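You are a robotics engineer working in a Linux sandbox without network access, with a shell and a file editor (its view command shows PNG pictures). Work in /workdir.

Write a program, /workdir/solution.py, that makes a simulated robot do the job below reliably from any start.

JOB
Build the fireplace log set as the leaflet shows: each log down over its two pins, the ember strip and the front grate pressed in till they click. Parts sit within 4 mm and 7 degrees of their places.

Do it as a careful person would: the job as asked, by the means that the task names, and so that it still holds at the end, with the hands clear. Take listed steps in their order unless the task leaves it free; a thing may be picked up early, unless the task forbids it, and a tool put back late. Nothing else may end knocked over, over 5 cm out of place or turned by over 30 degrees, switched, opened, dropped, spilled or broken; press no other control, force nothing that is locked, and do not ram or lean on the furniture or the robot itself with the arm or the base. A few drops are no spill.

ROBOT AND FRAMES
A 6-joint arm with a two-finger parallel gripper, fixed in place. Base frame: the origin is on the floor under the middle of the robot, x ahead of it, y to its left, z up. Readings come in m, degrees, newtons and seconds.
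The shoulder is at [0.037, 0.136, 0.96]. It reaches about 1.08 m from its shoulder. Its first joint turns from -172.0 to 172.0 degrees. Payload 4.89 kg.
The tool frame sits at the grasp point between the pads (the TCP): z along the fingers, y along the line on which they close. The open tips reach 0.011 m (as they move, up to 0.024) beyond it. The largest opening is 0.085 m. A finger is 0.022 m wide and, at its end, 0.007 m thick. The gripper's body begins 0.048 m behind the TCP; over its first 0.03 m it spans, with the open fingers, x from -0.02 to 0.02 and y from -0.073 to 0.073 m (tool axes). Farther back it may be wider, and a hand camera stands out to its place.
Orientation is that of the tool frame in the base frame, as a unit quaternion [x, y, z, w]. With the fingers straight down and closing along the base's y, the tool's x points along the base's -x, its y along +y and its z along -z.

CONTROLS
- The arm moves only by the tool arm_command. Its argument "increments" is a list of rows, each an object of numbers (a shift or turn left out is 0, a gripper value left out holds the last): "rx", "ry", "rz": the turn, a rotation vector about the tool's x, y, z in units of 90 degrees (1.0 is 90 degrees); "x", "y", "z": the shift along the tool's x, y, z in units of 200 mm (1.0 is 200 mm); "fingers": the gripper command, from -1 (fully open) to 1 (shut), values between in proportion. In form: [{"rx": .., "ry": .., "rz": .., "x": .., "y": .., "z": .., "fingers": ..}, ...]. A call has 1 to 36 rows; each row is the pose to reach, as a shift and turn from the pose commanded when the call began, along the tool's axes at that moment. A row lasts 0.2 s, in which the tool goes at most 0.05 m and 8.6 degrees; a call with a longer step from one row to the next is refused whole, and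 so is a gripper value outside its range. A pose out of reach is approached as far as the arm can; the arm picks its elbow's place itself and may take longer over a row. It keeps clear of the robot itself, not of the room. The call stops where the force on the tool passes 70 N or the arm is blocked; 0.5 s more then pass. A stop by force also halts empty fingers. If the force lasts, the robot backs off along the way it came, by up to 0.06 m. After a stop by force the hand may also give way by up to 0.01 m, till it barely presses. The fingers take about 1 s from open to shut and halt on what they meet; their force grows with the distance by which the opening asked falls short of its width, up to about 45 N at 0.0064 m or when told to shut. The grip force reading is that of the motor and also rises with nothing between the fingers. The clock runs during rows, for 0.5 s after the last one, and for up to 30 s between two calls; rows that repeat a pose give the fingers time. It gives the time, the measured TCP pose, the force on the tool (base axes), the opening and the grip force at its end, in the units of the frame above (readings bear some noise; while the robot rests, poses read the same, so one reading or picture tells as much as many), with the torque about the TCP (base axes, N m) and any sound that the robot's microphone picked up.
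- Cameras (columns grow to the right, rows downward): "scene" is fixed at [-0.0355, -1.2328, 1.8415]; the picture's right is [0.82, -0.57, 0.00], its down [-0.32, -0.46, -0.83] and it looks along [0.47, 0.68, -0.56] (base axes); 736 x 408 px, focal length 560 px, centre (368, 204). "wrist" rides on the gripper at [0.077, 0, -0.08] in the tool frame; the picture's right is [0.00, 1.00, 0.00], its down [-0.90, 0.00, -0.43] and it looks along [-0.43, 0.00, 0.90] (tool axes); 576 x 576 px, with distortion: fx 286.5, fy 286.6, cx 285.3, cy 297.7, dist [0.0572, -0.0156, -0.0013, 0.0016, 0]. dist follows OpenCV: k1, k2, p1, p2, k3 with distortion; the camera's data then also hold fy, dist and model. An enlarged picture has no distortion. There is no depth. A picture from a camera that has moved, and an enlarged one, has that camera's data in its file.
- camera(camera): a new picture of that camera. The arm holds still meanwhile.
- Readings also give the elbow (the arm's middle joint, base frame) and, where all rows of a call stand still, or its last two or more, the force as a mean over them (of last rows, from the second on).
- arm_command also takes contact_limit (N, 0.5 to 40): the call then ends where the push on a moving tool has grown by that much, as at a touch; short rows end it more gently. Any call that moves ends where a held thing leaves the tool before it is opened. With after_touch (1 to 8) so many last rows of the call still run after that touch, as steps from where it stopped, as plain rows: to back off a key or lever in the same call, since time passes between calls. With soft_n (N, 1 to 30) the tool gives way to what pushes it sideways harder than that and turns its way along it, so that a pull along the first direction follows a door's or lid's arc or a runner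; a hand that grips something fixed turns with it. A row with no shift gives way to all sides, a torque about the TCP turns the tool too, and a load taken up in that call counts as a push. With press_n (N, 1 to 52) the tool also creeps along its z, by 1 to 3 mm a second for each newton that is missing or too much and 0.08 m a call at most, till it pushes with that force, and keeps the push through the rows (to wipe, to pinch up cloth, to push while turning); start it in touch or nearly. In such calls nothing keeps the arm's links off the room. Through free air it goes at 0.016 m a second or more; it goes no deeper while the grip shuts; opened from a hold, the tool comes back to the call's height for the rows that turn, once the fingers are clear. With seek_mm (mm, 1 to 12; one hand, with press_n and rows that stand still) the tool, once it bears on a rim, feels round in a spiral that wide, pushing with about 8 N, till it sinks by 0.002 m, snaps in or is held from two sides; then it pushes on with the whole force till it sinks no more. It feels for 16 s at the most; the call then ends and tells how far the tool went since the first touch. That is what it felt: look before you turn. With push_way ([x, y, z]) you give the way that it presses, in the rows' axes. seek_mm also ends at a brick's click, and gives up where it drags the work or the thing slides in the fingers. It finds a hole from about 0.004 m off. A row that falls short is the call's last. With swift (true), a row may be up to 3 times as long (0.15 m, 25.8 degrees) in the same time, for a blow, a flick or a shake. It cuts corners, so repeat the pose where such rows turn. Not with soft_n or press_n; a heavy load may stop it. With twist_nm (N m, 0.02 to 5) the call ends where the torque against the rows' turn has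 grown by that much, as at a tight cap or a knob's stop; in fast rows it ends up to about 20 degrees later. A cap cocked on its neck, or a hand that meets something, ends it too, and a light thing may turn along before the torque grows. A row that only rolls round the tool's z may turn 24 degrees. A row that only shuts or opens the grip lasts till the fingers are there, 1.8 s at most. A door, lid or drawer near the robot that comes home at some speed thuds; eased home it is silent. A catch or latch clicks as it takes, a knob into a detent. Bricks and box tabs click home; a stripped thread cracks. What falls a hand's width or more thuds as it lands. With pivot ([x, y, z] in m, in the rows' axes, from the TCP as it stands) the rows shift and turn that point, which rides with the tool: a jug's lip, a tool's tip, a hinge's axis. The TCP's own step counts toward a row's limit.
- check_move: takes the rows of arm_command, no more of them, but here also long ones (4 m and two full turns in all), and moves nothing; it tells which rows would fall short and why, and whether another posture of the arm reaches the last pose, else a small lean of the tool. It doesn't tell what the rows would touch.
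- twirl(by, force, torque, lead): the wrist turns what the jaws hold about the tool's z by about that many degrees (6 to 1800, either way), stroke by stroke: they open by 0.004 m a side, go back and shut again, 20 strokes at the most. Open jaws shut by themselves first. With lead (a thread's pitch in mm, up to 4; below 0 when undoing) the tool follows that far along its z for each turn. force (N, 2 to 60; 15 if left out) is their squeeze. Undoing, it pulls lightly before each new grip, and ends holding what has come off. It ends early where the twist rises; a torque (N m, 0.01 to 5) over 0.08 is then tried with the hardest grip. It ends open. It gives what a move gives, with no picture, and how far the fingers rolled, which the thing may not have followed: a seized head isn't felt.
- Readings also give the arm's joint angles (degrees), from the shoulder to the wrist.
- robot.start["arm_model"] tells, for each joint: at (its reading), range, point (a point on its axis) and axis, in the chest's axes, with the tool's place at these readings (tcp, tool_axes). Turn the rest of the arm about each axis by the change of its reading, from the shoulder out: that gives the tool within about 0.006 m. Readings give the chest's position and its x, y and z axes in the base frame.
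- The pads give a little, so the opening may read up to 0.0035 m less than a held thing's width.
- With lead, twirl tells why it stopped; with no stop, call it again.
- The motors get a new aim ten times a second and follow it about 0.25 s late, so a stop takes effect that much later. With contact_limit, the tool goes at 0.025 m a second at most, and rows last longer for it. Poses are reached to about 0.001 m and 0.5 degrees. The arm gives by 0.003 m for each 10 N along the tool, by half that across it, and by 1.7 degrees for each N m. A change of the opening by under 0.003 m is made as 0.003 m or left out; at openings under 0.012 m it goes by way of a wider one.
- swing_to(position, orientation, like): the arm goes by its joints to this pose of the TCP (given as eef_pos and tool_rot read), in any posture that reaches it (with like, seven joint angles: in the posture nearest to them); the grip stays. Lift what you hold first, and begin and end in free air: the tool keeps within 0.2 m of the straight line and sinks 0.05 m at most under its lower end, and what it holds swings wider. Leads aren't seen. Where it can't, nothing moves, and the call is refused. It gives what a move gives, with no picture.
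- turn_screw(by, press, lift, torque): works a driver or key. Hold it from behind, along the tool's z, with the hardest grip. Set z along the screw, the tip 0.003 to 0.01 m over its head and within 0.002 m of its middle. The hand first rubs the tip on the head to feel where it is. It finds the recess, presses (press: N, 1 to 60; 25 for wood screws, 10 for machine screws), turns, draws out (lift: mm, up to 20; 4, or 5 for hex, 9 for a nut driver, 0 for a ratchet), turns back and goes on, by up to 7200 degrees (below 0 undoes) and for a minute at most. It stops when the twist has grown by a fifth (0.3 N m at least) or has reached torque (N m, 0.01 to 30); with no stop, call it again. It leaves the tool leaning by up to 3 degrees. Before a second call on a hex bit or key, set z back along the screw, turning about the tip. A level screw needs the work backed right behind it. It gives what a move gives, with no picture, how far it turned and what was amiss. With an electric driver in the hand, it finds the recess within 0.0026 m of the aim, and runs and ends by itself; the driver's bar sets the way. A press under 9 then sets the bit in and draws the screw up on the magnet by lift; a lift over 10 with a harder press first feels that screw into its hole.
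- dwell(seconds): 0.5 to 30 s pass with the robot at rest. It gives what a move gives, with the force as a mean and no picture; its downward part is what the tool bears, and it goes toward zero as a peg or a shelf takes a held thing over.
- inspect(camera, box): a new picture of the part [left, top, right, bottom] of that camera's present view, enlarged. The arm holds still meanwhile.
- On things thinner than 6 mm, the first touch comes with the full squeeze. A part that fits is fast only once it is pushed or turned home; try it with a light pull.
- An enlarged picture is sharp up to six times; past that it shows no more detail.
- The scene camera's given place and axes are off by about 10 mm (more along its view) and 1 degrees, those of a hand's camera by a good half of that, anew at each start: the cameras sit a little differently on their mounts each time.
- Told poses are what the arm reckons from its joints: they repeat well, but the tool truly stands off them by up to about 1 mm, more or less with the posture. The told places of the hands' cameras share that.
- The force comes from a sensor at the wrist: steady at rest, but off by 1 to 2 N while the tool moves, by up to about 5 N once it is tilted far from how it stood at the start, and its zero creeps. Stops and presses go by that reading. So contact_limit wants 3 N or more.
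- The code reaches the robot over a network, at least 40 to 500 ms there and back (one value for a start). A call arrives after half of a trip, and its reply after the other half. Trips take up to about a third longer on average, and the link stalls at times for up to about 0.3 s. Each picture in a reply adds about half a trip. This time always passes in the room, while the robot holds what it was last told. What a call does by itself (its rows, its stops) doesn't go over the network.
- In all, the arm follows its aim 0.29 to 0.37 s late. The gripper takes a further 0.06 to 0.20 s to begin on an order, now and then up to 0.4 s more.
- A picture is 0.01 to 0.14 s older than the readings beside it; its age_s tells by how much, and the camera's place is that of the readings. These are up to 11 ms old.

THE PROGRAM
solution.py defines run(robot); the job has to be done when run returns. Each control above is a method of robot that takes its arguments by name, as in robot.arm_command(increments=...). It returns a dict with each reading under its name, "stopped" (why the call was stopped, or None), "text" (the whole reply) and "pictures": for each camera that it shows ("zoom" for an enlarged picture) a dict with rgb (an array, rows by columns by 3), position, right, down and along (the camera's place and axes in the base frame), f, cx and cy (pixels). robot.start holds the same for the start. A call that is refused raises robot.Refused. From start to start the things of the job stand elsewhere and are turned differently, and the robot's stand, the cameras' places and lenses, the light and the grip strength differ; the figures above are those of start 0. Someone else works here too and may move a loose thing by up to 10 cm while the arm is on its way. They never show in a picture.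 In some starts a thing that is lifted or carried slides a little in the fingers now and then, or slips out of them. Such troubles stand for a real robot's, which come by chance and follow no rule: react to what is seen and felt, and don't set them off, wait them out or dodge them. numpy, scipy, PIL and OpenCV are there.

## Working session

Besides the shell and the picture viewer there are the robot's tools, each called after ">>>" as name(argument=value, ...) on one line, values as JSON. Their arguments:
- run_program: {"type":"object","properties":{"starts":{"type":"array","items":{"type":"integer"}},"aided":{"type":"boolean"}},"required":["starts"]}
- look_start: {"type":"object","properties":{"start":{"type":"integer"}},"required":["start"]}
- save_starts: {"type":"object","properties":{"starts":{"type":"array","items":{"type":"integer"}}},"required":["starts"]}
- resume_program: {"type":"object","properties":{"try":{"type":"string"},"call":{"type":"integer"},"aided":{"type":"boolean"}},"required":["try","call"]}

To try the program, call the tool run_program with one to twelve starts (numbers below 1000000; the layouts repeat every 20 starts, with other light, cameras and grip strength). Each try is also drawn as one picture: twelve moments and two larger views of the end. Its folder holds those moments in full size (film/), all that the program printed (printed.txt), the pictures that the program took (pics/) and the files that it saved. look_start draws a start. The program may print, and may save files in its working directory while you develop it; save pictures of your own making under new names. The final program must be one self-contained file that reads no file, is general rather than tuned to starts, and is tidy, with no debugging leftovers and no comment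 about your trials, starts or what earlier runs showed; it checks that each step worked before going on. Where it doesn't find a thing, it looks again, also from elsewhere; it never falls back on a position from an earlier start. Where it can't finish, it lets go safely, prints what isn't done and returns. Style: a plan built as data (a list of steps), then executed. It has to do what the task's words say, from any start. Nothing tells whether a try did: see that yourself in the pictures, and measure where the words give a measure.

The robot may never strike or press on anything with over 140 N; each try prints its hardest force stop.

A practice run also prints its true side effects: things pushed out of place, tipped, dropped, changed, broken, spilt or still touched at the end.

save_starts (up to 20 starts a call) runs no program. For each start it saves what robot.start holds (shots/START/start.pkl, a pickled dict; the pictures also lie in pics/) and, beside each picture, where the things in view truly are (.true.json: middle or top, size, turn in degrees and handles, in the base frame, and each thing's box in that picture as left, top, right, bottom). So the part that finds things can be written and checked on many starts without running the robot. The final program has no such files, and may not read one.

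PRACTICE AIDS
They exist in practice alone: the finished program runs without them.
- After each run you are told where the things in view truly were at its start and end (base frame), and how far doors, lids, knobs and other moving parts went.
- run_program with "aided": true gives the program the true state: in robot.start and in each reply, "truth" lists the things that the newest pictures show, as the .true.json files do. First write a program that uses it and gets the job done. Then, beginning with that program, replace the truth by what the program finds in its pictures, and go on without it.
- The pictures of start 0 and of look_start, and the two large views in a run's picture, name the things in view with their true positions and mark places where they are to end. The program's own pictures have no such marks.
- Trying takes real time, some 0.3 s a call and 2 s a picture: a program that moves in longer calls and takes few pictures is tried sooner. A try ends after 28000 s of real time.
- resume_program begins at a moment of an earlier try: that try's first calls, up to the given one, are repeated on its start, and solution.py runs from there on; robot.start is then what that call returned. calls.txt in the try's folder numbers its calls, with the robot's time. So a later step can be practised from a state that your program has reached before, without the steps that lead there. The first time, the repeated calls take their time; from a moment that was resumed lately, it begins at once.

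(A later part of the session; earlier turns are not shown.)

```bash
cd /workdir; cat src/c_search.py
```

```text
# ---------------------------------------------------------------- finding parts

CELL = 2.5 * MM
CELLS = np.stack(np.meshgrid(np.arange(-0.6, 0.6, CELL), np.arange(-0.32, 0.32, CELL), [0.0]), axis=-1)[:, :, 0]


def likeness_map(shape, pictures, plane, others):
    """How much each cell of a level plane looks like this kind of part, where no known body is."""
    total, count = np.full(CELLS.shape[:2], 0.003), np.full(CELLS.shape[:2], 0.01)
    for picture in pictures:
        pixels = picture.project(apply(plane, CELLS))
        seen = picture.within(pixels) & (sample(picture.covered(others).astype(np.float32), pixels) < 0.5)
        total += seen * sample(picture.likeness(shape), pixels)
        count += seen
    return (total / count).astype(np.float32)


def matches(shape, like, plane, allowed, count):
    """The best places for the part's footprint on a likeness map, as (score, level pose)."""
    reach = int((shape.length / 2 + shape.width / 2 + 12 * MM) / CELL)
    rows, columns = np.mgrid[-reach:reach + 1, -reach:reach + 1] * CELL
    angles, scores = np.arange(0, 180, 4), []
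    for angle in np.radians(angles):
        outside = np.maximum(np.abs(columns * np.cos(angle) + rows * np.sin(angle)) - shape.length / 2,
                             np.abs(rows * np.cos(angle) - columns * np.sin(angle)) - shape.width / 2)
        core, border = outside < 0, (outside > 3 * MM) & (outside < 12 * MM)
        scores.append(cv2.filter2D(like, -1, core / core.sum() - 0.8 * border / border.sum()))
    best, angle_of = np.where(allowed, np.max(scores, axis=0), -1), np.argmax(scores, axis=0)
    found = []
    for _ in range(count):
        cell = np.unravel_index(np.argmax(best), best.shape)
        found.append((best[cell], plane @ shift(*CELLS[cell]) @ turn(z=angles[angle_of[cell]])))
        offsets = np.abs(apply(inverse(found[-1][1]) @ plane, CELLS))
        best[(offsets[..., 0] < 0.65 * shape.length) & (offsets[..., 1] < shape.width / 2 + 0.015)] = -1
    return found


def overlap(shape, pose, pictures, others):
    """From 0 to 1, how well the part at this pose coincides with a patch of its colour."""
    common = union = 1e-6
    for picture in pictures:
        like, hand = picture.likeness(shape), picture.covered([])
        inside = picture.mask(shape.solids, pose) & ~hand
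        grow = round(6 * MM * picture.focal / distance(picture.pose, pose))
        beside = picture.mask(shape.solids, pose, grow) & ~picture.mask(shape.bulk, pose) & ~picture.covered(others)
        common += like[inside].sum()
        union += inside.sum() + like[beside].sum() + 1
    return common / union


def hole_contrast(shape, pose, pictures, others):
    """How much darker than their surroundings the places of a log's holes are."""
    spots = np.r_[ring(2 * MM, 6), ring(7 * MM, 12)]
    contrasts = []
    for picture, way, hole in itertools.product(pictures, (1, -1), shape.holes):
        points = apply(pose, np.c_[spots, np.zeros(len(spots))] + hole * (1, 1, way))
        if way * unit(picture.eye - points[0]) @ pose[:3, 2] > 0.3 and not picture.hidden(points, others).any():
            tone = colour_terms(sample(picture.colour, picture.project(points)))[0]
            contrasts.append(np.percentile(tone[6:], 25) - tone[:6].mean())
    return np.sum(contrasts) / (len(contrasts) + 0.5)


def rolled(pose, angle):
    return level(pose) @ turn(y=pitch(pose)) @ turn(x=angle)


def log_roll(shape, pose, pictures, others):
    """The roll at which a log's holes show; a log that shows none lies on its side."""
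    angles = np.arange(-88, 92, 4)
    contrasts = [max(hole_contrast(shape, rolled(pose, angle) @ shift(x=along * MM), pictures, others)
                     for along in (-2, 0, 2)) for angle in angles]
    return angles[np.argmax(contrasts)] if max(contrasts) > 0.3 else 90


def lump_share(pose, pictures):
    """How much of the strip's colour stands out beyond the face that this pose has on top."""
    points = np.linspace((-0.1, 0, 0.0125), (0.1, 0, 0.0125), 60)
    shares = [0.0]
    for picture in pictures:
        eye = apply(inverse(pose), picture.eye)
        clear = np.isinf(STRIP.solids[0].entry(eye, points - (0, 0, 1.3 * MM) - eye))
        clear &= ~picture.hidden(apply(pose, points), [])
        if clear.sum() > 20:
            shares.append(sample(picture.likeness(STRIP), picture.project(apply(pose, points[clear]))).mean())
    return max(shares)


def strip_roll(pose, pictures):
    """The roll at which the strip's lumps show; lumps that don't stand out to a side are on top."""
    base = wrap(roll(pose), 90)
    share, angle = max((lump_share(rolled(pose, base + way), pictures), base + way) for way in (-90, 90))
    return angle if share > 0.25 else base


def lying_pose(shape, guess, pictures, others, ground=None):
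    """Fits a part near the guess, in each way that it can lie: flat on the ground, or else freely.

    Gives a score from 0 to 2 and the pose.
    """
    slack = (30, 30, 15, 5, 10, 10) if ground is None else (30, 30, 0.2, 0.05, 0.05, 10)
    results = []
    for angle in (*shape.rolls, roll(guess)) if ground is None else shape.rolls:
        start = rolled(guess if ground is None else level(guess), angle)
        pose, support = fit(shape, start if ground is None else shape.set_on(start, ground),
                            pictures, others, slack, (10, 7, 4, 2.5, 1.5))
        if shape is STRIP and angle == 0:
            pose = rolled(pose, strip_roll(pose, pictures))
        if len(shape.holes):
            start = rolled(pose, log_roll(shape, pose, pictures, others))
            pose, support = fit(shape, start if ground is None else shape.set_on(start, ground),
                                pictures, others, (30, 30, max(slack[2], 0.5), 5, slack[4], 10), (4, 2.5, 1.5))
        results.append((overlap(shape, pose, pictures, others) + support, pose))
    return max(results, key=lambda result: result[0])


def find_bed(picture, spot, done):
    """The pose of the bed that bears the done steps' parts, searched for around a spot; None if it isn't seen."""
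    results = [(0.0, None)]
    for rise in (-0.04, 0, 0.04):
        plane = spot @ shift(z=rise)
        like = np.max([likeness_map(shape, [picture], plane, []) for shape in {BED, *(step.shape for step in done)}], axis=0)
        for (_, guess), flip in itertools.product(matches(BED, like, plane, True, 2), (0, 180)):
            pose = guess @ turn(z=flip)
            for spans in ((14, 10, 7), (4, 3)):
                parts = [(step.shape, step.seat(pose)) for step in done]
                pose, support = fit(BED, pose, [picture], parts, (30, 30, 30, 0.05, 0.05, 10), spans)
            bodies = [(BED, pose), *parts]
            cover = np.mean([overlap(shape, at, [picture], without(bodies, at)) for shape, at in bodies])
            results.append((support + cover, pose))
    score, pose = max(results, key=lambda result: result[0])
    return pose if score > 0.9 else None


def spine(shape, pose):
    return apply(pose, np.linspace((-shape.length / 2, 0, 0), (shape.length / 2, 0, 0), 25))


def find_parts(shapes, pictures, known, board):
    """One loose part for each of the shapes, as far as they show on the board: (shape, pose)."""
    allowed = (np.abs(CELLS[..., 0]) < 0.53) & (CELLS[..., 1] > -0.26) & (CELLS[..., 1] < 0.19)
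    options, missing, guesses = [], list(shapes), []
    for shape in dict.fromkeys(shapes):
        plane = board @ shift(z=0.55 * shape.height)
        like = likeness_map(shape, pictures, plane, known)
        options += [(score, shape, pose) for score, pose in matches(shape, like, plane, allowed, 4)]
    for score, shape, guess in sorted(options, key=lambda option: -option[0]):
        taken = any((cdist(spine(shape, guess), spine(*other)).min(axis=1) < 0.015).mean() > 0.3 for other in guesses)
        if score > 0.35 and shape in missing and not taken:
            missing.remove(shape)
            guesses.append((shape, guess))
    return [(shape, lying_pose(shape, guess, pictures, known + without(guesses, guess), board[2, 3])[1])
            for shape, guess in guesses]


def descend(cost, start, stride, precision):
    """The terms near start that cost least, with that cost."""
    start = np.array(start, float)
    options = dict(initial_simplex=np.r_[[start], start + stride * np.eye(len(start))], xatol=precision, fatol=1e-3)
    result = minimize(cost, start, method="Nelder-Mead", options=options)
    return result.fun, result.x


def find_stray(shape, pictures, board):
    """The rough pose of a part that may lie on anything, from pictures of what has changed; None if none shows."""
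    planes = [board @ shift(z=shape.height / 2 + rise) for rise in np.arange(0, 0.1, 0.02)]
    guesses = [matches(shape, likeness_map(shape, pictures, plane, []), plane, True, 1)[0] for plane in planes]
    score, guess = max(guesses, key=lambda option: option[0])
    if score < 0.15:
        return None
    results = []
    for start in (rolled(guess, angle) for angle in (shape.rolls if shape is GRATE else [0])):
        misfit, change = descend(lambda terms: -overlap(shape, nudged(start, terms), pictures, []), np.zeros(6), 12, 0.7)
        results.append((misfit, nudged(start, change)))
    misfit, pose = min(results, key=lambda result: result[0])
    return pose if misfit < -0.25 else None


def without(bodies, pose):
    return [body for body in bodies if body[1] is not pose]


def seated_pose(shape, seat, pictures, others):
    """Fits a part near its seat; gives the share of its outline that shows there, and its pose."""
    pose, support = fit(shape, seat, pictures, others, (5, 5, 5, 2, 3, 3), (5, 3, 2, 1.5))
    return support, pose


# ---------------------------------------------------------------- watching a part in the fingers

GRAINS = (1.3 * MM, 0.6 * MM)
SLIDES = list(itertools.product(range(-36, 37, 3), range(-3, 13, 3), range(-21, 22, 3), [0]))


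def texture(picture, grain):
    """The picture's pattern of light and dark at about this size, as seen on a held part."""
    tone, blur = np.log(picture.rgb.mean(axis=2) + 0.05), grain * picture.focal / 0.12
    return cv2.GaussianBlur(tone, (0, 0), blur) - cv2.GaussianBlur(tone, (0, 0), 3 * blur)


class Imprint:
    """The surface of a part as it looked when it was gripped, by which any later slide is measured."""

    def __init__(self, shape, pose, picture):
        shown = picture.mask(shape.solids, pose) & ~picture.mask(picture.hand, picture.tool, 8)
        pixels = np.argwhere(shown[::5, ::5])[:, ::-1] * 5
        camera = inverse(pose) @ picture.pose
        rays = np.c_[(pixels - picture.centre) / picture.focal, np.ones(len(pixels))] @ camera[:3, :3].T
        depth = np.min([solid.entry(camera[:3, 3], rays) for solid in shape.solids], axis=0)
        hit = np.isfinite(depth)
        self.points = camera[:3, 3] + rays[hit] * depth[hit, None]
        self.patterns = [sample(texture(picture, grain), pixels[hit]) for grain in GRAINS]
        self.in_tool = inverse(picture.tool) @ pose

    def slid(self, slide):
        """The part's pose in the tool frame after it went along, down, swung and rolled."""
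        along, down, swing, spin = slide
        return shift(along * MM, 0, down * MM) @ turn(y=swing) @ self.in_tool @ turn(x=spin)

    def find(self, picture):
        """How well the surface is recognised in this picture, from 0 to 1, and the part's pose in the tool frame."""
        textures = [texture(picture, grain) for grain in GRAINS]
        hand = picture.mask(picture.hand, picture.tool, 8).astype(np.float32)

        def mismatch(slide, fine=1):
            pixels = picture.project(apply(picture.tool @ self.slid(slide), self.points))
            seen = picture.within(pixels) & (sample(hand, pixels) < 0.5)
            if seen.sum() < 50:
                return 0.0
            agreement = np.corrcoef(self.patterns[fine][seen], sample(textures[fine], pixels[seen]))[0, 1]
            return -agreement * seen.mean() ** 0.3

        still = -mismatch(np.zeros(4))
        starts = [(0, 0, 0, 0), *sorted(SLIDES, key=lambda slide: mismatch(slide, 0))[:6]]
        least, slide = min((descend(mismatch, start, 1.5, 0.05) for start in starts), key=lambda result: result[0])
        return (-least, self.slid(slide)) if -least > still + 0.08 else (still, self.in_tool)
```

```bash
cd /workdir; cat src/d_arm.py; cat src/e_plan.py
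```

```text
# ---------------------------------------------------------------- the arm

SHOULDER = np.array([0.06, 0.0, 0.96])
ARM_LENGTH = 0.817
RELEASE = 5 * MM


class Setback(Exception):
    """Something didn't go as planned, so the step has to look again and start over."""


def split(tool):
    """The tool's yaw, and its lean from straight down as a rotation vector."""
    _, _, z, w = Rotation.from_matrix((tool @ DOWN)[:3, :3]).as_quat()
    yaw = wrap(np.degrees(2 * np.arctan2(z, w)))
    return yaw, rotation_vector(turn(z=-yaw) @ tool @ DOWN)


def between(start, goal, share):
    """A pose on the way between two; the yaw never passes 180 degrees, where the wrist would wind up."""
    yaw, lean, place = (a + share * (b - a) for a, b in zip((*split(start), start[:3, 3]), (*split(goal), goal[:3, 3])))
    return shift(*place) @ turn(z=yaw) @ turn(*lean) @ DOWN


def wrist_joints(tool):
    """The angle of the first joint, and the places of the wrist and of the forearm's end."""
    wrist = apply(tool, (0, 0, -0.242))
    x, y, _ = wrist - SHOULDER
    swing = np.arctan2(y, x) - np.arcsin(min(0.133 / np.hypot(x, y), 1))
    side = np.array([-np.sin(swing), np.cos(swing), 0])
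    return np.degrees(swing), wrist, wrist - 0.1 * unit(np.cross(tool[:3, 2], side)) - 0.133 * side


def reachable(tool, spare=0.01):
    swing, _, forearm = wrist_joints(tool)
    yaw, lean = split(tool)
    return (0.25 < np.linalg.norm(forearm - SHOULDER) < ARM_LENGTH - spare
            and abs(yaw) < 170 and abs(swing - yaw) < 152 and np.linalg.norm(lean) < 60)


def within_reach(tool):
    """The pose, drawn in toward the robot if it is too far out."""
    outward = wrist_joints(tool)[2] - SHOULDER
    return shift(*-max(np.linalg.norm(outward) - ARM_LENGTH + 0.01, 0) * 1.2 * unit(outward[:2])) @ tool


class Arm:
    """Moves, grips and takes pictures. aim is the pose last told, and holding the width of what it holds."""

    def __init__(self, robot):
        self.robot, self.reply = robot, robot.start
        self.lens = robot.start["pictures"]["wrist"]
        self.mount = Mount()
        self.aim = self.pose
        self.holding = 0
        self.snaps = 0

    @property
    def pose(self):
        pose = shift(*self.reply["eef_pos"])
        pose[:3, :3] = Rotation.from_quat(self.reply["tool_rot"]).as_matrix()
        return pose

    @property
    def opening(self):
        return self.reply["grip_width"]

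    @property
    def force(self):
        return np.array(self.reply["contact_force"])

    def send(self, rows, goal, **options):
        self.reply = self.robot.arm_command(increments=rows, **options)
        self.snaps += any(line.startswith("heard") and ("snap" in line or "click" in line)
                          for line in self.reply["text"].splitlines())
        arrived = (not self.reply["stopped"] and distance(goal, self.pose) < 2.5 * MM
                   and np.linalg.norm(rotation_vector(inverse(goal) @ self.pose)) < 1.5)
        self.aim = between(goal, self.pose, 0.25) if arrived else self.pose
        if "left the tool" in (self.reply["stopped"] or "") or (self.holding and self.opening < 2.5 * MM):
            self.grip(max(self.holding, self.opening) + RELEASE)
            raise Setback("it slipped out of the fingers")

    def move(self, goal, pace=0.04, **options):
        """Goes straight to the goal, pace at a time; False if a contact_limit ended the way early."""
        start = self.aim
        turning = np.hypot(split(goal)[0] - split(start)[0], np.linalg.norm(split(goal)[1] - split(start)[1]))
        count = int(max(distance(start, goal) / pace, turning / 7)) + 1
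        poses = [between(start, goal, min(k / count, 1)) for k in range(1, count + 3)]
        for part in np.array_split(poses, int(max(len(poses) / 36.01, turning / 160)) + 1):
            steps = [inverse(self.aim) @ pose for pose in part]
            rows = [dict(zip(("x", "y", "z", "rx", "ry", "rz"), map(float, (*step[:3, 3] / 0.2, *rotation_vector(step) / 90))))
                    for step in steps]
            self.send(rows, part[-1], **options)
            if self.reply["stopped"] and "contact_limit" not in options:
                raise Setback(f"the arm was stopped: {self.reply['stopped']}")
            if self.reply["stopped"]:
                return False
            if distance(part[-1], self.pose) > 0.012:
                raise Setback("the arm doesn't reach there")
        return True

    def push(self, depth):
        """Aims that much further along the fingers, whatever is in the way."""
        self.send([{"z": depth / 0.2 * share} for share in (0.5, 1, 1)], self.aim @ shift(z=depth))

    def grip(self, opening):
        self.holding = 0
        self.send([{"fingers": float(np.clip(1 - 2 * opening / FULL_OPENING, -1, 1))}] * 2, self.aim)

    def picture(self, points):
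        """An enlarged picture of that part of the hand camera's view which holds these points."""
        size = self.lens["rgb"].shape[0]
        seen = apply(inverse(self.pose @ CAMERA_PLACE @ CAMERA_AXES @ self.mount.error), points)
        pixels = seen[:, :2] / np.maximum(seen[:, 2:], 0.02) * self.lens["f"] + (self.lens["cx"], self.lens["cy"])
        low, high = np.clip([pixels.min(axis=0) - 30, pixels.max(axis=0) + 30], 0, size)
        side = int(np.clip(max(high - low), size / 4, size))
        left, top = (int(value) for value in np.clip((low + high - side) / 2, 0, size - side))
        reply = self.robot.inspect(camera="wrist", box=[left, top, left + side, top + side])
        return Picture(reply["pictures"]["zoom"], self.pose[:3, 3], self.opening, self.mount)
# ---------------------------------------------------------------- planning holds and ways

FLIPS = (turn(), turn(z=180))
CLEAR_HEIGHT = 0.1
BACK_LIMIT = 0.185
# The room beside the part and the margin to other things with which the open fingers may come down (mm).
CLEARANCES = [(11, 5), (8, 4.5), (5.5, 3.5), (3.5, 2.5)]
# Pinches for a strip that has rolled over: least and most roll, cost, the hand's roll, y, z, width, tips (mm).
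STRIP_PINCHES = [(45, 115, 0, 68, 4.8, 3, 28, -3.5), (45, 115, 12, 90, 0, 3, 26, -2),
                 (115, 160, 0, 135, 0, 0, 28, -4), (160, 180, 0, 180, 0, 0, 20, 1)]


@dataclass(frozen=True)
class Step:
    """One part to build in; lengths in mm.

    place is x and y on the bed, the height of its underside and its yaw. entry is how far above
    that it meets its pins or slot, and drop how far it may be left to sink by itself. It is gripped
    where it is thick, offset from its middle, with the fingertips tips above its underside. Before
    it goes in, it is looked at this far aside, toward the front. A snug one goes in corner first.
    presses are the spots on its top (x, z and the fingers' yaw) at which it can be pressed home; one
    that clicks has to be.
    """
    name: str
    shape: Shape
    place: tuple
    entry: float
    drop: float
    thick: float
    tips: float
    presses: tuple
    clicks: bool = False
    snug: bool = False
    offset: float = 0
    aside: float = 0

    def seat(self, bed):
        x, y, z, yaw = self.place
        return bed @ shift(x * MM, y * MM, z * MM + self.shape.height / 2) @ turn(z=yaw)


class Room:
    """What the hand has to keep clear of: the board, the things behind it, and the bodies on it."""

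    def __init__(self, board, bodies):
        self.board = board
        self.points = np.concatenate([np.full((1, 3), 9.0), *(apply(pose, shape.skin) for shape, pose in bodies)])
        self.tree = cKDTree(self.points)

    def admits(self, tool, opening, margin):
        corners = apply(inverse(self.board) @ tool, hand_corners(opening))
        joints = apply(inverse(self.board), wrist_joints(tool)[1:])
        if corners[:, 2].min() < min(margin, 0.5 * MM) or joints[:, 2].min() < 0.085:
            return False
        if any(((points[:, 1] + radius > BACK_LIMIT) & (points[:, 2] - radius < 0.27)).any()
               for points, radius in ((corners, 0), (joints, 0.055))):
            return False
        points = apply(inverse(tool), self.points)
        points = points[(np.abs(points[:, 0] - 0.02) < 0.09) & (np.abs(points[:, 1]) < 0.085) & (points[:, 2] < 0.03)]
        return not len(points) or all(solid.gap(points).min() > margin for solid in hand_solids(round(opening / MM))[1])

    def passes(self, tool, opening, margin):
        """Whether the hand can come to this pose along its fingers, and rise from it."""
        return (all(reachable(pose) for pose in (tool, shift(z=CLEAR_HEIGHT) @ tool, tool @ shift(z=-0.05)))
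                and all(self.admits(tool @ shift(z=-back), opening, margin) for back in (0, 0.012, 0.025, 0.045)))

    def gap(self, shape, pose):
        """How far a part at this pose is from the nearest body."""
        return self.tree.query(apply(pose, shape.skin[::4]), distance_upper_bound=0.03)[0].min()

    def has_place(self, shape, pose, margin):
        """Whether the part can lie there: on the board, with this margin to the other bodies."""
        beyond = np.abs(apply(inverse(self.board) @ pose, shape.corners)[:, :2]) - BOARD_SIZE / 2
        return beyond.max() < -6 * MM and self.gap(shape, pose) > margin


def viewpoint(eye, target, yaw, room):
    """The tool pose that puts the camera as near to eye as it can go, facing the target."""
    eye = np.array(eye, float)
    for _ in range(40):
        ahead, left, up = apply(turn(z=-yaw), target - eye)
        sideways, outward = np.degrees([np.arctan2(left, np.hypot(ahead, up)), np.arctan2(ahead, -up)])
        tool = shift(*eye) @ turn(z=yaw) @ turn(x=0.6 * sideways) @ turn(y=13.5 - outward) @ DOWN @ inverse(CAMERA_PLACE)
        if reachable(tool, 0.025) and room.admits(tool, FULL_OPENING, 0.02):
            break
        eye += (-0.015 * eye[0], -0.015 * eye[1], 0.002)
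    return tool


def pinch(tips, width):
    """The tool pose whose fingertips, closed to this width, stand at the frame tips and point down its z."""
    return tips @ DOWN @ shift(z=-tip_reach(width))


def holds(step, pose):
    """Ways to grip the part as it lies, as (cost, tool pose in the part's frame, width)."""
    shape, tilt = step.shape, roll(pose)
    if shape is GRATE and abs(tilt) > 45:
        yield from post_holds(tilt)
        return
    if shape is STRIP and abs(tilt) > 45:
        side = np.sign(tilt)
        pinches = [(cost, shift(0, side * y * MM, z * MM) @ turn(x=-side * angle), width * MM, tips * MM, (0,))
                   for least, most, cost, angle, y, z, width, tips in STRIP_PINCHES if least < abs(tilt) <= most]
    elif len(shape.holes) and abs(tilt) > 12:
        pinches = [(0, turn(x=-tilt), (shape.width + shape.height) / 2, -4.5 * MM, (0,))]
    else:
        pinches = [(0, shift(step.offset * MM), step.thick * MM, step.tips * MM - shape.height / 2, (0, 4 * MM))]
    alongs = np.arange(-1, 3) * POST_PITCH * MM if shape is GRATE else np.linspace(-0.36, 0.36, 13) * shape.length
    for cost, frame, width, tips, rises in pinches:
        for along, lean, rise in itertools.product(alongs, (0, -10, -20, -30, 10, 20, 30), rises):
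            low = tips + rise + FINGER_HALF_WIDTH * abs(np.sin(np.radians(lean)))
            if low < tips + 1 * MM or len(rises) > 1:
                yield (cost + abs(along) / 0.015 + abs(lean + pitch(pose)) / 5 + rise / 0.002,
                       pinch(frame @ shift(along, 0, low) @ turn(y=lean), width), width)


def post_holds(tilt):
    """Ways to grip a post of the lying grate, with a corner of each finger in the windows beside it.

    A hand that leans toward the finials can stand the grate up; the other way it can only carry it.
    """
    side = np.sign(tilt)
    for post, lean, flip in itertools.product((0, -1, 1), (50, -40), FLIPS):
        corner = shift(post * POST_PITCH * MM, -side * 3.2 * MM, 20.3 * MM) @ turn(x=-side * 98)
        tips = corner @ turn(z=-side * 90) @ turn(y=lean) @ shift(x=-np.sign(lean) * FINGER_HALF_WIDTH) @ flip
        yield 2 * abs(post) + (lean < 0) * 20, pinch(tips, 6 * MM), 6 * MM


def approach_opening(tool, width, room):
    """The widest useful opening with which the hand gets to this pose; None if there is none."""
    into_windows = width < 0.01 and tool[2, 2] > -0.82
    openings = ((width + 2 * spare * MM, margin * MM) for spare, margin in ([(7, 2)] if into_windows else CLEARANCES))
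    return next((opening for opening, margin in openings if room.passes(tool, opening, margin)), None)


def seating(step, bed, hold, width, room):
    """How a part held like this goes in: (cost, its seat, how far above that it is let go), or None."""
    options = []
    for flip in FLIPS:
        seat = step.seat(bed) @ flip
        yaw, lean = split(seat @ hold)
        drop = next((drop for drop in np.arange(0, step.drop + 0.1, 2) * MM
                     if room.passes(shift(z=drop) @ seat @ hold, width + RELEASE, 0.5 * MM)), None)
        if drop is not None and np.linalg.norm(lean) < 35:
            options.append((abs(yaw + 15) / 100 + drop / 0.004, seat, drop))
    return min(options, key=lambda option: option[0], default=None)


def tipped(shape, stance, angle):
    """Where a part that stands on one edge comes to lie when it tips over that edge to this roll."""
    pivot = shape.corners[np.argmin(apply(turn(x=roll(stance)), shape.corners)[:, 2])]
    return shape.set_on(shift(y=apply(stance, pivot)[1] - apply(turn(x=angle), pivot)[1]) @ turn(x=angle), 0)


def easy_holds(step, pose):
    """The best way or two to grip the part as it lies, as (tool pose in the part's frame, width)."""
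    options = list(holds(step, pose))
    least = min(cost for cost, _, _ in options)
    return [(hold, width) for cost, hold, width in options if cost < least + 0.1]


def laying(step, pose, hold, width, room):
    """Where to set down a part held like this, as upright as can be and easy to grip again, or None."""
    shape, side, bare = step.shape, np.sign(roll(pose)) or 1, Room(room.board, [])
    spots = [room.board @ shift(x, y) @ turn(z=yaw) for x in np.arange(-0.36, 0.361, 0.02)
             for y in np.arange(-0.14, 0.13, 0.01) for yaw in range(0, 360, 45)]
    spots.sort(key=lambda spot: distance(spot, pose) + abs(wrap(heading(spot) - heading(pose))) / 2000
               + 0.5 * np.linalg.norm(spot[:2, 3]))
    for (resting, angles), slope in itertools.product(shape.tips.items(), (0, 0.5, 1)):
        for angle in angles:
            stance = shape.set_on(turn(y=slope * pitch(pose)) @ turn(x=side * angle), 0)
            trial = room.board @ shift(y=-0.1) @ stance @ hold
            if np.linalg.norm(split(trial)[1]) > 58 or not bare.admits(trial, width + RELEASE, 0.5 * MM):
                continue
            rest = tipped(shape, stance, side * resting)
            mishap = tipped(shape, stance, side * 90) if angle > resting + 12 else rest
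            regrips = easy_holds(step, rest)
            for spot in spots:
                if (reachable(spot @ stance @ hold, 0.02) and room.has_place(shape, spot @ rest, 0.018)
                        and room.has_place(shape, spot @ mishap, 0.016) and room.passes(spot @ stance @ hold, width + RELEASE, 4 * MM)
                        and any(reachable(spot @ rest @ again, 0.03) and room.passes(spot @ rest @ again, size + 0.014, 4 * MM)
                                for again, size in regrips)):
                    return spot @ stance
    return None


def picking(step, pose, bed, room, built):
    """The best way to pick the part up: (its pose, the hold, its width, the opening), or None.

    built is the room without the loose parts. A hold with which it can go straight in comes first.
    """
    options = sorted(((cost + abs(split(pose @ flip @ hold)[0] + 15) / 100, pose @ flip, hold, width)
                      for flip in FLIPS for cost, hold, width in holds(step, pose @ flip)), key=lambda option: option[0])
    direct, others = [], []
    for cost, lying, hold, width in options:
        if direct and cost > min(option[0] for option in direct):
            break
        opening = approach_opening(lying @ hold, width, room)
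        if opening:
            way = seating(step, bed, hold, width, built)
            cost += (0.022 + width - opening) / 0.006 + (way[0] if way else 0)
            (direct if way else others).append((cost, lying, hold, width, opening))
    if direct:
        return min(direct, key=lambda option: option[0])[1:]
    return next((option[1:] for option in sorted(others, key=lambda option: option[0])[:6]
                 if laying(step, *option[1:4], room) is not None), None)


def shoving(step, pose, room):
    """How to push a part along its length to where it can be gripped: the hand's first and last pose, or None."""
    shape = step.shape
    least_gap = min(room.gap(shape, pose), 4 * MM) - 1 * MM
    options = sorted(holds(step, pose), key=lambda option: option[0])[:25]
    for way, forward, flip in itertools.product(np.arange(0.04, 0.2, 0.02), FLIPS, FLIPS):
        frame = level(pose) @ forward
        lane = [shift(*frame[:3, 0] * share) @ pose for share in np.arange(way, 0, -0.01)]
        middle, *ends = apply(inverse(room.board) @ lane[0], [(x * shape.length, 0, 0) for x in (0, -0.5, 0.5)])
        if (np.abs(middle[:2]) > BOARD_SIZE / 2 - 0.03).any() or max(end[1] for end in ends) > BACK_LIMIT - 0.02:
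            continue
        tips = frame @ shift(-shape.length / 2 - FINGER_HALF_WIDTH, 0, -0.25 * shape.height)
        hands = [pinch(tips @ shift(x) @ flip, 0) for x in np.linspace(-7 * MM, way, 5)]
        if (all(room.gap(shape, place) > least_gap for place in lane) and all(room.passes(hand, 0, 2 * MM) for hand in hands)
                and any(room.passes(lane[0] @ hold @ turned, width + 0.012, 4 * MM)
                        for _, hold, width in options for turned in FLIPS)):
            return hands[0], hands[-1]
    return None
```

```bash
cd /workdir; cat src/f_job.py
```

```text
# ---------------------------------------------------------------- the job

PLAN = [
    Step("ember strip", STRIP, place=(0, 10, -9, 0), entry=9, drop=2, thick=20, tips=10.5, offset=-15,
         presses=((0, 16, 0), (-20, 16, 0), (20, 16, 0)), clicks=True),
    Step("back log", BACK_LOG, place=(10, 48, 0, 0), entry=60, drop=16, thick=48, tips=13, presses=((0, 20, 0),)),
    Step("left front log", FRONT_LOG, place=(-75, -24, 0, 0), entry=60, drop=16, thick=44.5, tips=13, presses=((0, 20, 0),)),
    Step("right front log", FRONT_LOG, place=(75, -24, 0, 0), entry=60, drop=16, thick=44.5, tips=13, presses=((0, 20, 0),)),
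    Step("birch log", BIRCH_LOG, place=(-82.5, 12, 40, 52.63), entry=20, drop=8, thick=32.5, tips=5, presses=((0, 14, 0),)),
    Step("charred log", CHARRED_LOG, place=(57.5, 12, 40, 64.08), entry=20, drop=8, thick=31, tips=5, presses=((0, 13.5, 0),)),
    Step("front grate", GRATE, place=(0, -63, -9, 0), entry=9, drop=2, thick=6, tips=20, offset=-POST_PITCH, aside=45,
         presses=((-POST_PITCH / 2, 32.75, 90), (POST_PITCH / 2, 32.75, 90)), clicks=True, snug=True),
]

TABLE_HEIGHT = 0.77
PARK = shift(0.55, 0, 1.1) @ DOWN
# Where the hand stands to look for the bed (base frame), and the yaws and slants from which it is then measured.
OVERVIEWS = [(0.72, -0.1), (0.66, 0.25), (0.62, -0.45), (0.5, -0.1)]
BED_VIEWS = [(0, 8, 0), (0, 38, 0), (85, 8, -15), (135, 8, -10), (-85, 8, 15), (-85, 35, 10)]
# The places over the board from which loose parts are looked for, at first and then again.
SURVEYS = [((-0.2, -0.06), (0.2, -0.06)), ((-0.36, -0.14), (0, -0.14), (0.36, -0.14))]
# The shifts (mm) and turns with which a part is offered again when it doesn't go in.
OFFERS = [(0, 0, 0), (0, 0, 0), (0, 1.5, 0), (0, -1.5, 0), (1.5, 0, 0), (-1.5, 0, 0), (0, 0, 1), (0, 0, -1)]
# How a snug part's front right corner is led into the slot, along its front wall: x, y, z (mm), roll and pitch.
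CORNER_PATH = [(-4, 4, 14, 10, 3), (-4, 4, 6.5, 10, 3), (-4, -3, 6, 10, 3), (-4, -3, 4, 10, 3), (-4, -1, 4, 0, 3), (-4, 0, 4, 0, 3)]
TRIES = 14


def misplacement(pose, seat):
    """The shift (mm) and the turn (degrees) of a part from its seat, either way round."""
    error = inverse(seat) @ pose
    error = error @ FLIPS[int(error[0, 0] < 0)]
    return error[:3, 3] / MM, np.linalg.norm(rotation_vector(error))


class Job:
    """What is known about the bed and the parts, and the actions that the steps are made of."""

    def __init__(self, robot):
        self.arm = Arm(robot)
        self.bed = self.board = None
        self.done, self.loose = [], []
        self.step = self.before = self.hold = self.imprint = self.origin = None

    @property
    def parts(self):
        return [(step.shape, step.seat(self.bed)) for step in self.done]

    @property
    def built(self):
        return [(BED, self.bed), *self.parts]

    @property
    def room(self):
        return Room(self.board, self.built + self.loose)

    @property
    def held(self):
        return self.arm.pose @ inverse(self.hold)

    @property
    def clicked(self):
        return self.arm.snaps > sum(step.clicks for step in self.done)

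    # ---- getting about and looking

    def travel(self, goal):
        """Rises till the hand and what it holds are above everything, crosses over, and sinks to the goal."""
        start, points = self.arm.aim, hand_corners(self.arm.opening)
        if self.arm.holding:
            points = np.r_[points, apply(inverse(self.hold), self.step.shape.corners)]
        hang = max(-(points @ between(start, goal, share)[2, :3]).min() for share in np.linspace(0, 1, 9))
        height = (TABLE_HEIGHT if self.board is None else self.board[2, 3]) + CLEAR_HEIGHT + hang
        first, last = (shift(z=max(height - pose[2, 3], 0)) @ pose for pose in (start, goal))
        way = [between(first, last, share) for share in np.linspace(0, 1, 7)]
        for pose in (first, last) if all(reachable(pose, 0.005) for pose in way) else map(within_reach, way):
            if np.abs(pose - self.arm.aim).max() > 1e-6:
                self.arm.move(pose)
        if distance(self.arm.aim, goal) > 1 * MM:
            self.arm.move(goal, pace=0.025)

    def picture(self, points):
        picture = self.arm.picture(points)
        picture.balance(apply(self.board, BOARD_POINTS))
        return picture

    def view(self, eye, points, yaw=None):
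        """A picture of these points from about that place."""
        target = (points.min(axis=0) + points.max(axis=0)) / 2
        yaw = np.degrees(np.arctan2(target[1], target[0])) / 2 if yaw is None else yaw
        self.travel(viewpoint(eye, target, yaw, Room(self.board, [])))
        return self.picture(points)

    def close_views(self, shape, pose, slants=(-28, 0, 28)):
        frame = level(pose) @ FLIPS[int(pose[0, 0] - pose[1, 0] < 0)]
        away = 0.2 + 0.4 * shape.length
        return [self.view(apply(frame @ turn(x=slant), (0, 0, away)), apply(pose, shape.corners)) for slant in slants]

    def find_bed(self):
        """Looks for the bed from above and measures it from several sides; the first time, the camera's mount too."""
        first, mount_error = self.bed is None, self.arm.mount.error
        for x, y in OVERVIEWS:
            self.travel(shift(x, y, TABLE_HEIGHT + 0.38) @ DOWN)
            spot = shift(x + 0.08, y, TABLE_HEIGHT) @ turn(z=-90)
            picture = self.arm.picture(apply(spot, CELLS.reshape(-1, 3)))
            picture.balance(apply(spot, BOARD_POINTS))
            guess = find_bed(picture, spot, self.done)
            if guess is None:
                continue
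            if first:
                self.board = guess @ shift(z=-BED_HEIGHT)
            pictures = [self.view(guess[:3, 3] + apply(turn(z=yaw) @ turn(y=-out) @ turn(x=side), (0, 0, 0.32)),
                                  apply(guess, BED.corners), yaw) for yaw, out, side in BED_VIEWS]
            bed, support = fit(BED, guess, pictures, [(step.shape, step.seat(guess)) for step in self.done],
                               (30, 30, 30, 0.2, 0.2, 5), (24, 18, 14, 10, 7, 4, 2.5, 1.5, 1.2)[0 if first else 4:], first)
            self.trace('found', BED, bed, support, [picture] + pictures)
            if support > (0.5 if first else 0.35):
                self.bed = bed
                if first:
                    self.board = level(bed) @ shift(z=-BED_HEIGHT)
                return
            self.arm.mount.error = mount_error
        raise Setback("the bed isn't in sight")

    def check_bed(self, pictures, others):
        """Whether the bed is still about where it was; a small shift that shows clearly is taken over."""
        pose, support = fit(BED, self.bed, pictures, self.parts + others, (10, 10, 0.05, 0.01, 0.01, 2), (6, 4, 2.5, 1.5))
        self.trace('bed', BED, pose, support, [])
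        moved = np.linalg.norm(apply(pose, BED.corners) - apply(self.bed, BED.corners), axis=1).max()
        if support > 0.5 and 2 * MM < moved < 7 * MM:
            self.bed = pose
        return support > 0.25 and moved < 7 * MM

    def survey(self, stations):
        """Finds the parts that are still loose; the step's own may have been dropped since the last time."""
        area = np.array(list(itertools.product((-0.27, 0.27), (-0.2, 0.17), [0])))
        pictures = [self.view(apply(self.board, (x, y, 0.42)), apply(self.board @ shift(x), area), 0) for x, y in stations]
        if not self.check_bed(pictures, []):
            self.find_bed()
        shape, shapes, strays = self.step.shape, [step.shape for step in PLAN if step not in self.done], []
        if self.before is None:
            self.before = pictures
        elif stations is SURVEYS[0]:
            pose = find_stray(shape, [now.changes(then, shape) for now, then in zip(pictures, self.before)], self.board)
            strays = [] if pose is None else [(shape, pose)]
        self.loose = strays + find_parts(shapes[len(strays):], pictures, self.built + strays, self.board)
        return pictures

    def examine(self, shape, guess, earlier):
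        """The pose of a part from close by, or None if it isn't there; its neighbours are measured again too."""
        pictures = self.close_views(shape, guess)
        self.loose = without(self.loose, guess)
        others = self.built + self.loose
        score, pose = lying_pose(shape, guess, pictures, others, self.board[2, 3])
        if score < 1.5:
            free_score, free_pose = lying_pose(shape, guess, pictures, others)
            score, pose = (free_score, free_pose) if free_score > score + 0.08 else (score, pose)
        self.trace('examine', shape, pose, score, pictures)
        if score < 1.05:
            return None
        for index, (kind, place) in enumerate(self.loose):
            if cdist(spine(shape, pose), spine(kind, place)).min() < 0.09:
                around_it = self.built + without(self.loose, place) + [(shape, pose)]
                self.loose[index] = kind, lying_pose(kind, place, pictures + earlier, around_it, self.board[2, 3])[1]
        return pose

    def locate(self):
        """The pose of the step's part, wherever it lies."""
        self.arm.grip(FULL_OPENING)
        shape = self.step.shape
        for stations in SURVEYS:
            pictures = self.survey(stations)
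            for guess in [pose for kind, pose in self.loose if kind is shape]:
                pose = self.examine(shape, guess, pictures)
                if pose is not None:
                    return pose
        raise Setback("it isn't in sight")

    def look_at_held(self):
        """Measures how the part sits in the fingers, as it may have slid or turned there."""
        picture = self.picture(np.r_[apply(self.held, self.step.shape.corners), apply(self.bed, BED.corners)])
        score, in_tool = self.imprint.find(picture)
        self.trace('held', self.step.shape, self.arm.pose @ in_tool, score, [picture])
        if score < 0.4:
            raise Setback("it has shifted in the fingers")
        self.hold = inverse(in_tool)
        return picture

    def placement(self):
        """How the step's part sits at its seat: its shift and turn from there, or None if it doesn't show there."""
        shape, seat = self.step.shape, self.step.seat(self.bed)
        self.arm.grip(FULL_OPENING)
        pictures = self.close_views(shape, seat, (-25, 25))
        if not self.check_bed(pictures, [(shape, seat)]):
            self.find_bed()
        seat = self.step.seat(self.bed)
        score, pose = seated_pose(shape, seat, pictures, self.parts)
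        self.trace('seated', shape, pose, score, pictures)
        return misplacement(pose, seat) if score > 0.35 else None

    # ---- acting

    def feel(self, goal, touch=6):
        """Goes to the goal, slowly at the end, and stops at a touch; gives the way that was left."""
        way = distance(self.arm.aim, goal)
        if way < 0.012 or self.arm.move(between(goal, self.arm.aim, 0.008 / way), pace=4 * MM, contact_limit=touch):
            self.arm.move(goal, pace=1.5 * MM, contact_limit=touch)
        return distance(self.arm.pose, goal)

    def withdraw(self, opening):
        self.arm.grip(opening)
        self.arm.move(self.arm.pose @ shift(z=-0.045), pace=0.008)

    def shove(self, pose):
        """Pushes a part that lies too tight to be gripped out into the open."""
        way = shoving(self.step, pose, self.room)
        if way is None:
            raise Setback("there is no way to grip it")
        first, last = way
        self.trace('shove', self.step.shape, shift(*(last - first)[:3, 3]) @ pose, 0, [])
        self.arm.grip(0)
        self.travel(first @ shift(z=-0.05))
        if self.feel(first) < 4 * MM:
            self.arm.move(last, pace=5 * MM, contact_limit=8)
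            self.arm.move(between(self.arm.aim, first, 4 * MM / max(distance(self.arm.aim, first), 4 * MM)))

    def pick(self, pose):
        """Grips the part and lifts it; False if it had to be pushed free first."""
        shape, arm, others = self.step.shape, self.arm, self.built + self.loose
        choice = picking(self.step, pose, self.bed, self.room, Room(self.board, self.built))
        if choice is None:
            self.shove(pose)
            self.travel(arm.aim)
            return False
        pose, hold, width, opening = choice
        tool = pose @ hold
        self.travel(tool @ shift(z=-np.clip((self.board[2, 3] + 0.085 - tool[2, 3]) / -tool[2, 2], 0.04, 0.07)))
        picture = self.picture(apply(pose, shape.corners))
        seen, support = fit(shape, pose, [picture], others, (1, 2, 0.1, 0.05, 0.05, 0.5), (6, 4, 2.5))
        self.trace('last', shape, seen, overlap(shape, seen, [picture], others) + support, [picture])
        if overlap(shape, seen, [picture], others) + support < 0.8 or distance(seen, pose) > 3 * MM:
            raise Setback("it was moved")
        arm.grip(opening)
        self.require(self.feel(tool) < 4 * MM, opening, "the fingers met something")
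        arm.grip(0)
        self.require(abs(arm.opening - width) < 5 * MM, opening, "the fingers didn't close on it")
        arm.holding, self.hold, self.origin = arm.opening, inverse(pose) @ arm.pose, pose
        picture = self.picture(apply(pose, shape.corners))
        self.imprint = Imprint(shape, pose, picture)
        self.trace('grasp', shape, pose, 0, [picture])
        self.require(arm.move(shift(z=0.03) @ arm.aim, pace=5 * MM, contact_limit=25), opening, "it is caught on something")
        self.look_at_held()
        return True

    def require(self, condition, opening, trouble):
        if not condition:
            self.withdraw(opening)
            raise Setback(trouble)

    def set_down(self):
        """Sets the held part down on the board where it can be gripped better, or else where it came from."""
        spot = laying(self.step, self.held, self.hold, self.arm.holding, self.room)
        spot = self.origin if spot is None else spot
        self.trace('lay', self.step.shape, spot, 0, [])
        self.travel(shift(z=0.03) @ spot @ self.hold)
        self.feel(shift(z=-0.012) @ spot @ self.hold, touch=4)
        self.withdraw(self.arm.holding + RELEASE)

    def lower(self, goal):
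        """Lowers the held part toward the goal for as long as it sinks; gives the height that is left."""
        left = self.arm.pose[2, 3] - goal[2, 3]
        while not self.arm.move(shift(z=-left) @ self.arm.aim, pace=1.5 * MM, contact_limit=12, soft_n=2):
            left, before = self.arm.pose[2, 3] - goal[2, 3], left
            self.trace_stop(left)
            if before - left < 0.8 * MM or left < 2.5 * MM or self.clicked:
                break
        return self.arm.pose[2, 3] - goal[2, 3]

    def hover(self, rise, offer):
        """Holds the part that far over its entry, shifted and turned by the offer.

        Gives the hand's pose for letting go and the part's drop from there, or None if the hand won't fit in.
        """
        way = seating(self.step, self.bed, self.hold, self.arm.holding, Room(self.board, self.built))
        if way is None:
            return None
        _, seat, drop = way
        x, y, yaw = offer
        goal = (shift(*self.bed[:3, :3] @ (x * MM, y * MM, (self.step.entry + rise) * MM))
                @ seat @ turn(z=yaw) @ self.hold)
        (self.travel if distance(self.arm.aim, goal) > 0.07 else self.arm.move)(goal)
        return shift(z=drop) @ seat @ self.hold, drop

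    def corner_in(self, goal):
        """Leads one corner of the held part into its slot, feels for the slot's end, and levels the part there."""
        shape = self.step.shape
        corner = self.step.seat(self.bed) @ shift(shape.length / 2, -shape.width / 2, -shape.height / 2)

        def hand(x, y, z, tilt, slope):
            return corner @ shift(x * MM, y * MM, z * MM) @ turn(x=tilt, y=slope) @ inverse(corner) @ goal

        for place in CORNER_PATH:
            self.arm.move(hand(*place), pace=2 * MM)
        along, _, depth, _, slope = CORNER_PATH[-1]
        beyond, flush = (hand(x, 0, depth, 0, slope) for x in (-along, 0))
        for _ in range(4):
            free = self.arm.move(beyond, pace=0.6 * MM, contact_limit=4)
            along, before = (self.arm.pose - flush)[:3, 3] @ corner[:3, 0] / MM, along
            if free or along - before < 0.5:
                break
        self.arm.move(hand(along, 0, depth, 0, 0), pace=1 * MM)

    def insert(self):
        """Puts the held part on its pins or into its slot and lets go; False if it needs another grip."""
        step = self.step
        for offer in OFFERS[:3] if step.snug else OFFERS:
            if seating(step, self.bed, self.hold, self.arm.holding, Room(self.board, self.built)) is None:
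                return False
            self.hover(20, (0, -step.aside, 0))
            picture = self.look_at_held()
            if not self.check_bed([picture], [(step.shape, self.held)]):
                raise Setback("the bed was moved")
            way = (not step.aside or self.hover(20, offer)) and self.hover(5, offer)
            if not way:
                return False
            goal, drop = way
            start = self.arm.pose
            if step.snug:
                self.corner_in(shift(z=-drop) @ goal)
            left = self.lower(shift(z=-1.5 * MM) @ goal) - 1.5 * MM
            self.trace_stop(left)
            if self.clicked or left < (4 * MM if step.clicks else step.drop * MM - drop):
                self.withdraw(self.arm.holding + RELEASE)
                return True
            self.arm.move(shift(z=start[2, 3] + 0.015 - self.arm.pose[2, 3]) @ self.arm.pose, pace=5 * MM)
        return False

    def press(self, highest, limit):
        """Presses on the part with the shut fingers, harder and harder up to limit, till it clicks or is down.

        A part whose top is met higher than highest above its place isn't lined up, and is left alone.
        """
        arm, seat, room = self.arm, self.step.seat(self.bed), Room(self.board, self.built)
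        tools = [pinch(seat @ shift(x * MM, 0, z * MM) @ turn(z=yaw), 0) for x, z, yaw in self.step.presses]
        arm.grip(0)
        for tool in (tool for tool in tools if room.passes(tool, 0, 1 * MM)):
            self.travel(tool @ shift(z=-highest - 0.02))
            idle = arm.force
            self.feel(tool @ shift(z=3 * MM))
            lined_up = -2.5 * MM < arm.pose[2, 3] - tool[2, 3] < highest
            for _ in range(18 * lined_up):
                if self.clicked or (arm.force - idle)[2] > limit or arm.pose[2, 3] < tool[2, 3] - 7 * MM:
                    break
                arm.push(2 * MM)
                self.trace_stop(tool[2, 3] - arm.pose[2, 3])
            arm.move(arm.pose @ shift(z=-0.06), pace=0.008)
            if self.clicked or not lined_up:
                return

    def sits(self):
        """Whether the part is in its place; it is pressed home first if it has to click or still stands high."""
        if self.step.clicks:
            if not self.clicked:
                self.press(highest=6.5 * MM, limit=58)
            return self.clicked
        placement = self.placement()
        if placement is not None and placement[0][2] > 2:
            self.press(highest=0.02, limit=12)
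            placement = self.placement()
        return placement is not None and np.abs(placement[0]).max() < 3 and placement[1] < 5

    def let_go(self):
        """Frees the hand, setting down what it holds, and raises it."""
        for _ in range(3):
            try:
                if self.arm.holding:
                    self.set_down()
                self.travel(self.arm.pose)
                return
            except Setback as setback:
                print(f"letting go: {setback}")

    def attempt(self):
        """One go at the step's part, from wherever it is; whether it is then in its place."""
        if self.bed is None:
            self.find_bed()
        pose = self.locate()
        offset, angle = misplacement(pose, self.step.seat(self.bed))
        if np.abs(offset[:2]).max() < 6 and offset[2] < 20 and angle < 8 and self.sits():
            return True
        if not self.pick(pose):
            return False
        if not self.insert():
            self.set_down()
            return False
        if not self.sits():
            raise Setback("it doesn't sit in its place")
        return True

    def build(self, step):
        """Carries out one step, starting over after each setback; whether its part is in place."""
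        self.step, self.before = step, None
        for _ in range(TRIES):
            try:
                if self.clicked or self.attempt():
                    self.done.append(step)
                    return True
            except (Setback, self.arm.robot.Refused) as setback:
                print(f"{step.name}: {setback}")
                self.let_go()
        return False

    def trace(self, *things):
        pass

    def trace_stop(self, *things):
        pass


def run(robot):
    job = Job(robot)
    for step in PLAN:
        if not job.build(step):
            break
    job.let_go()
    job.travel(PARK)
    missing = [step.name for step in PLAN if step not in job.done]
    print("Not done: " + ", ".join(missing) if missing else "The log set is built.")
```

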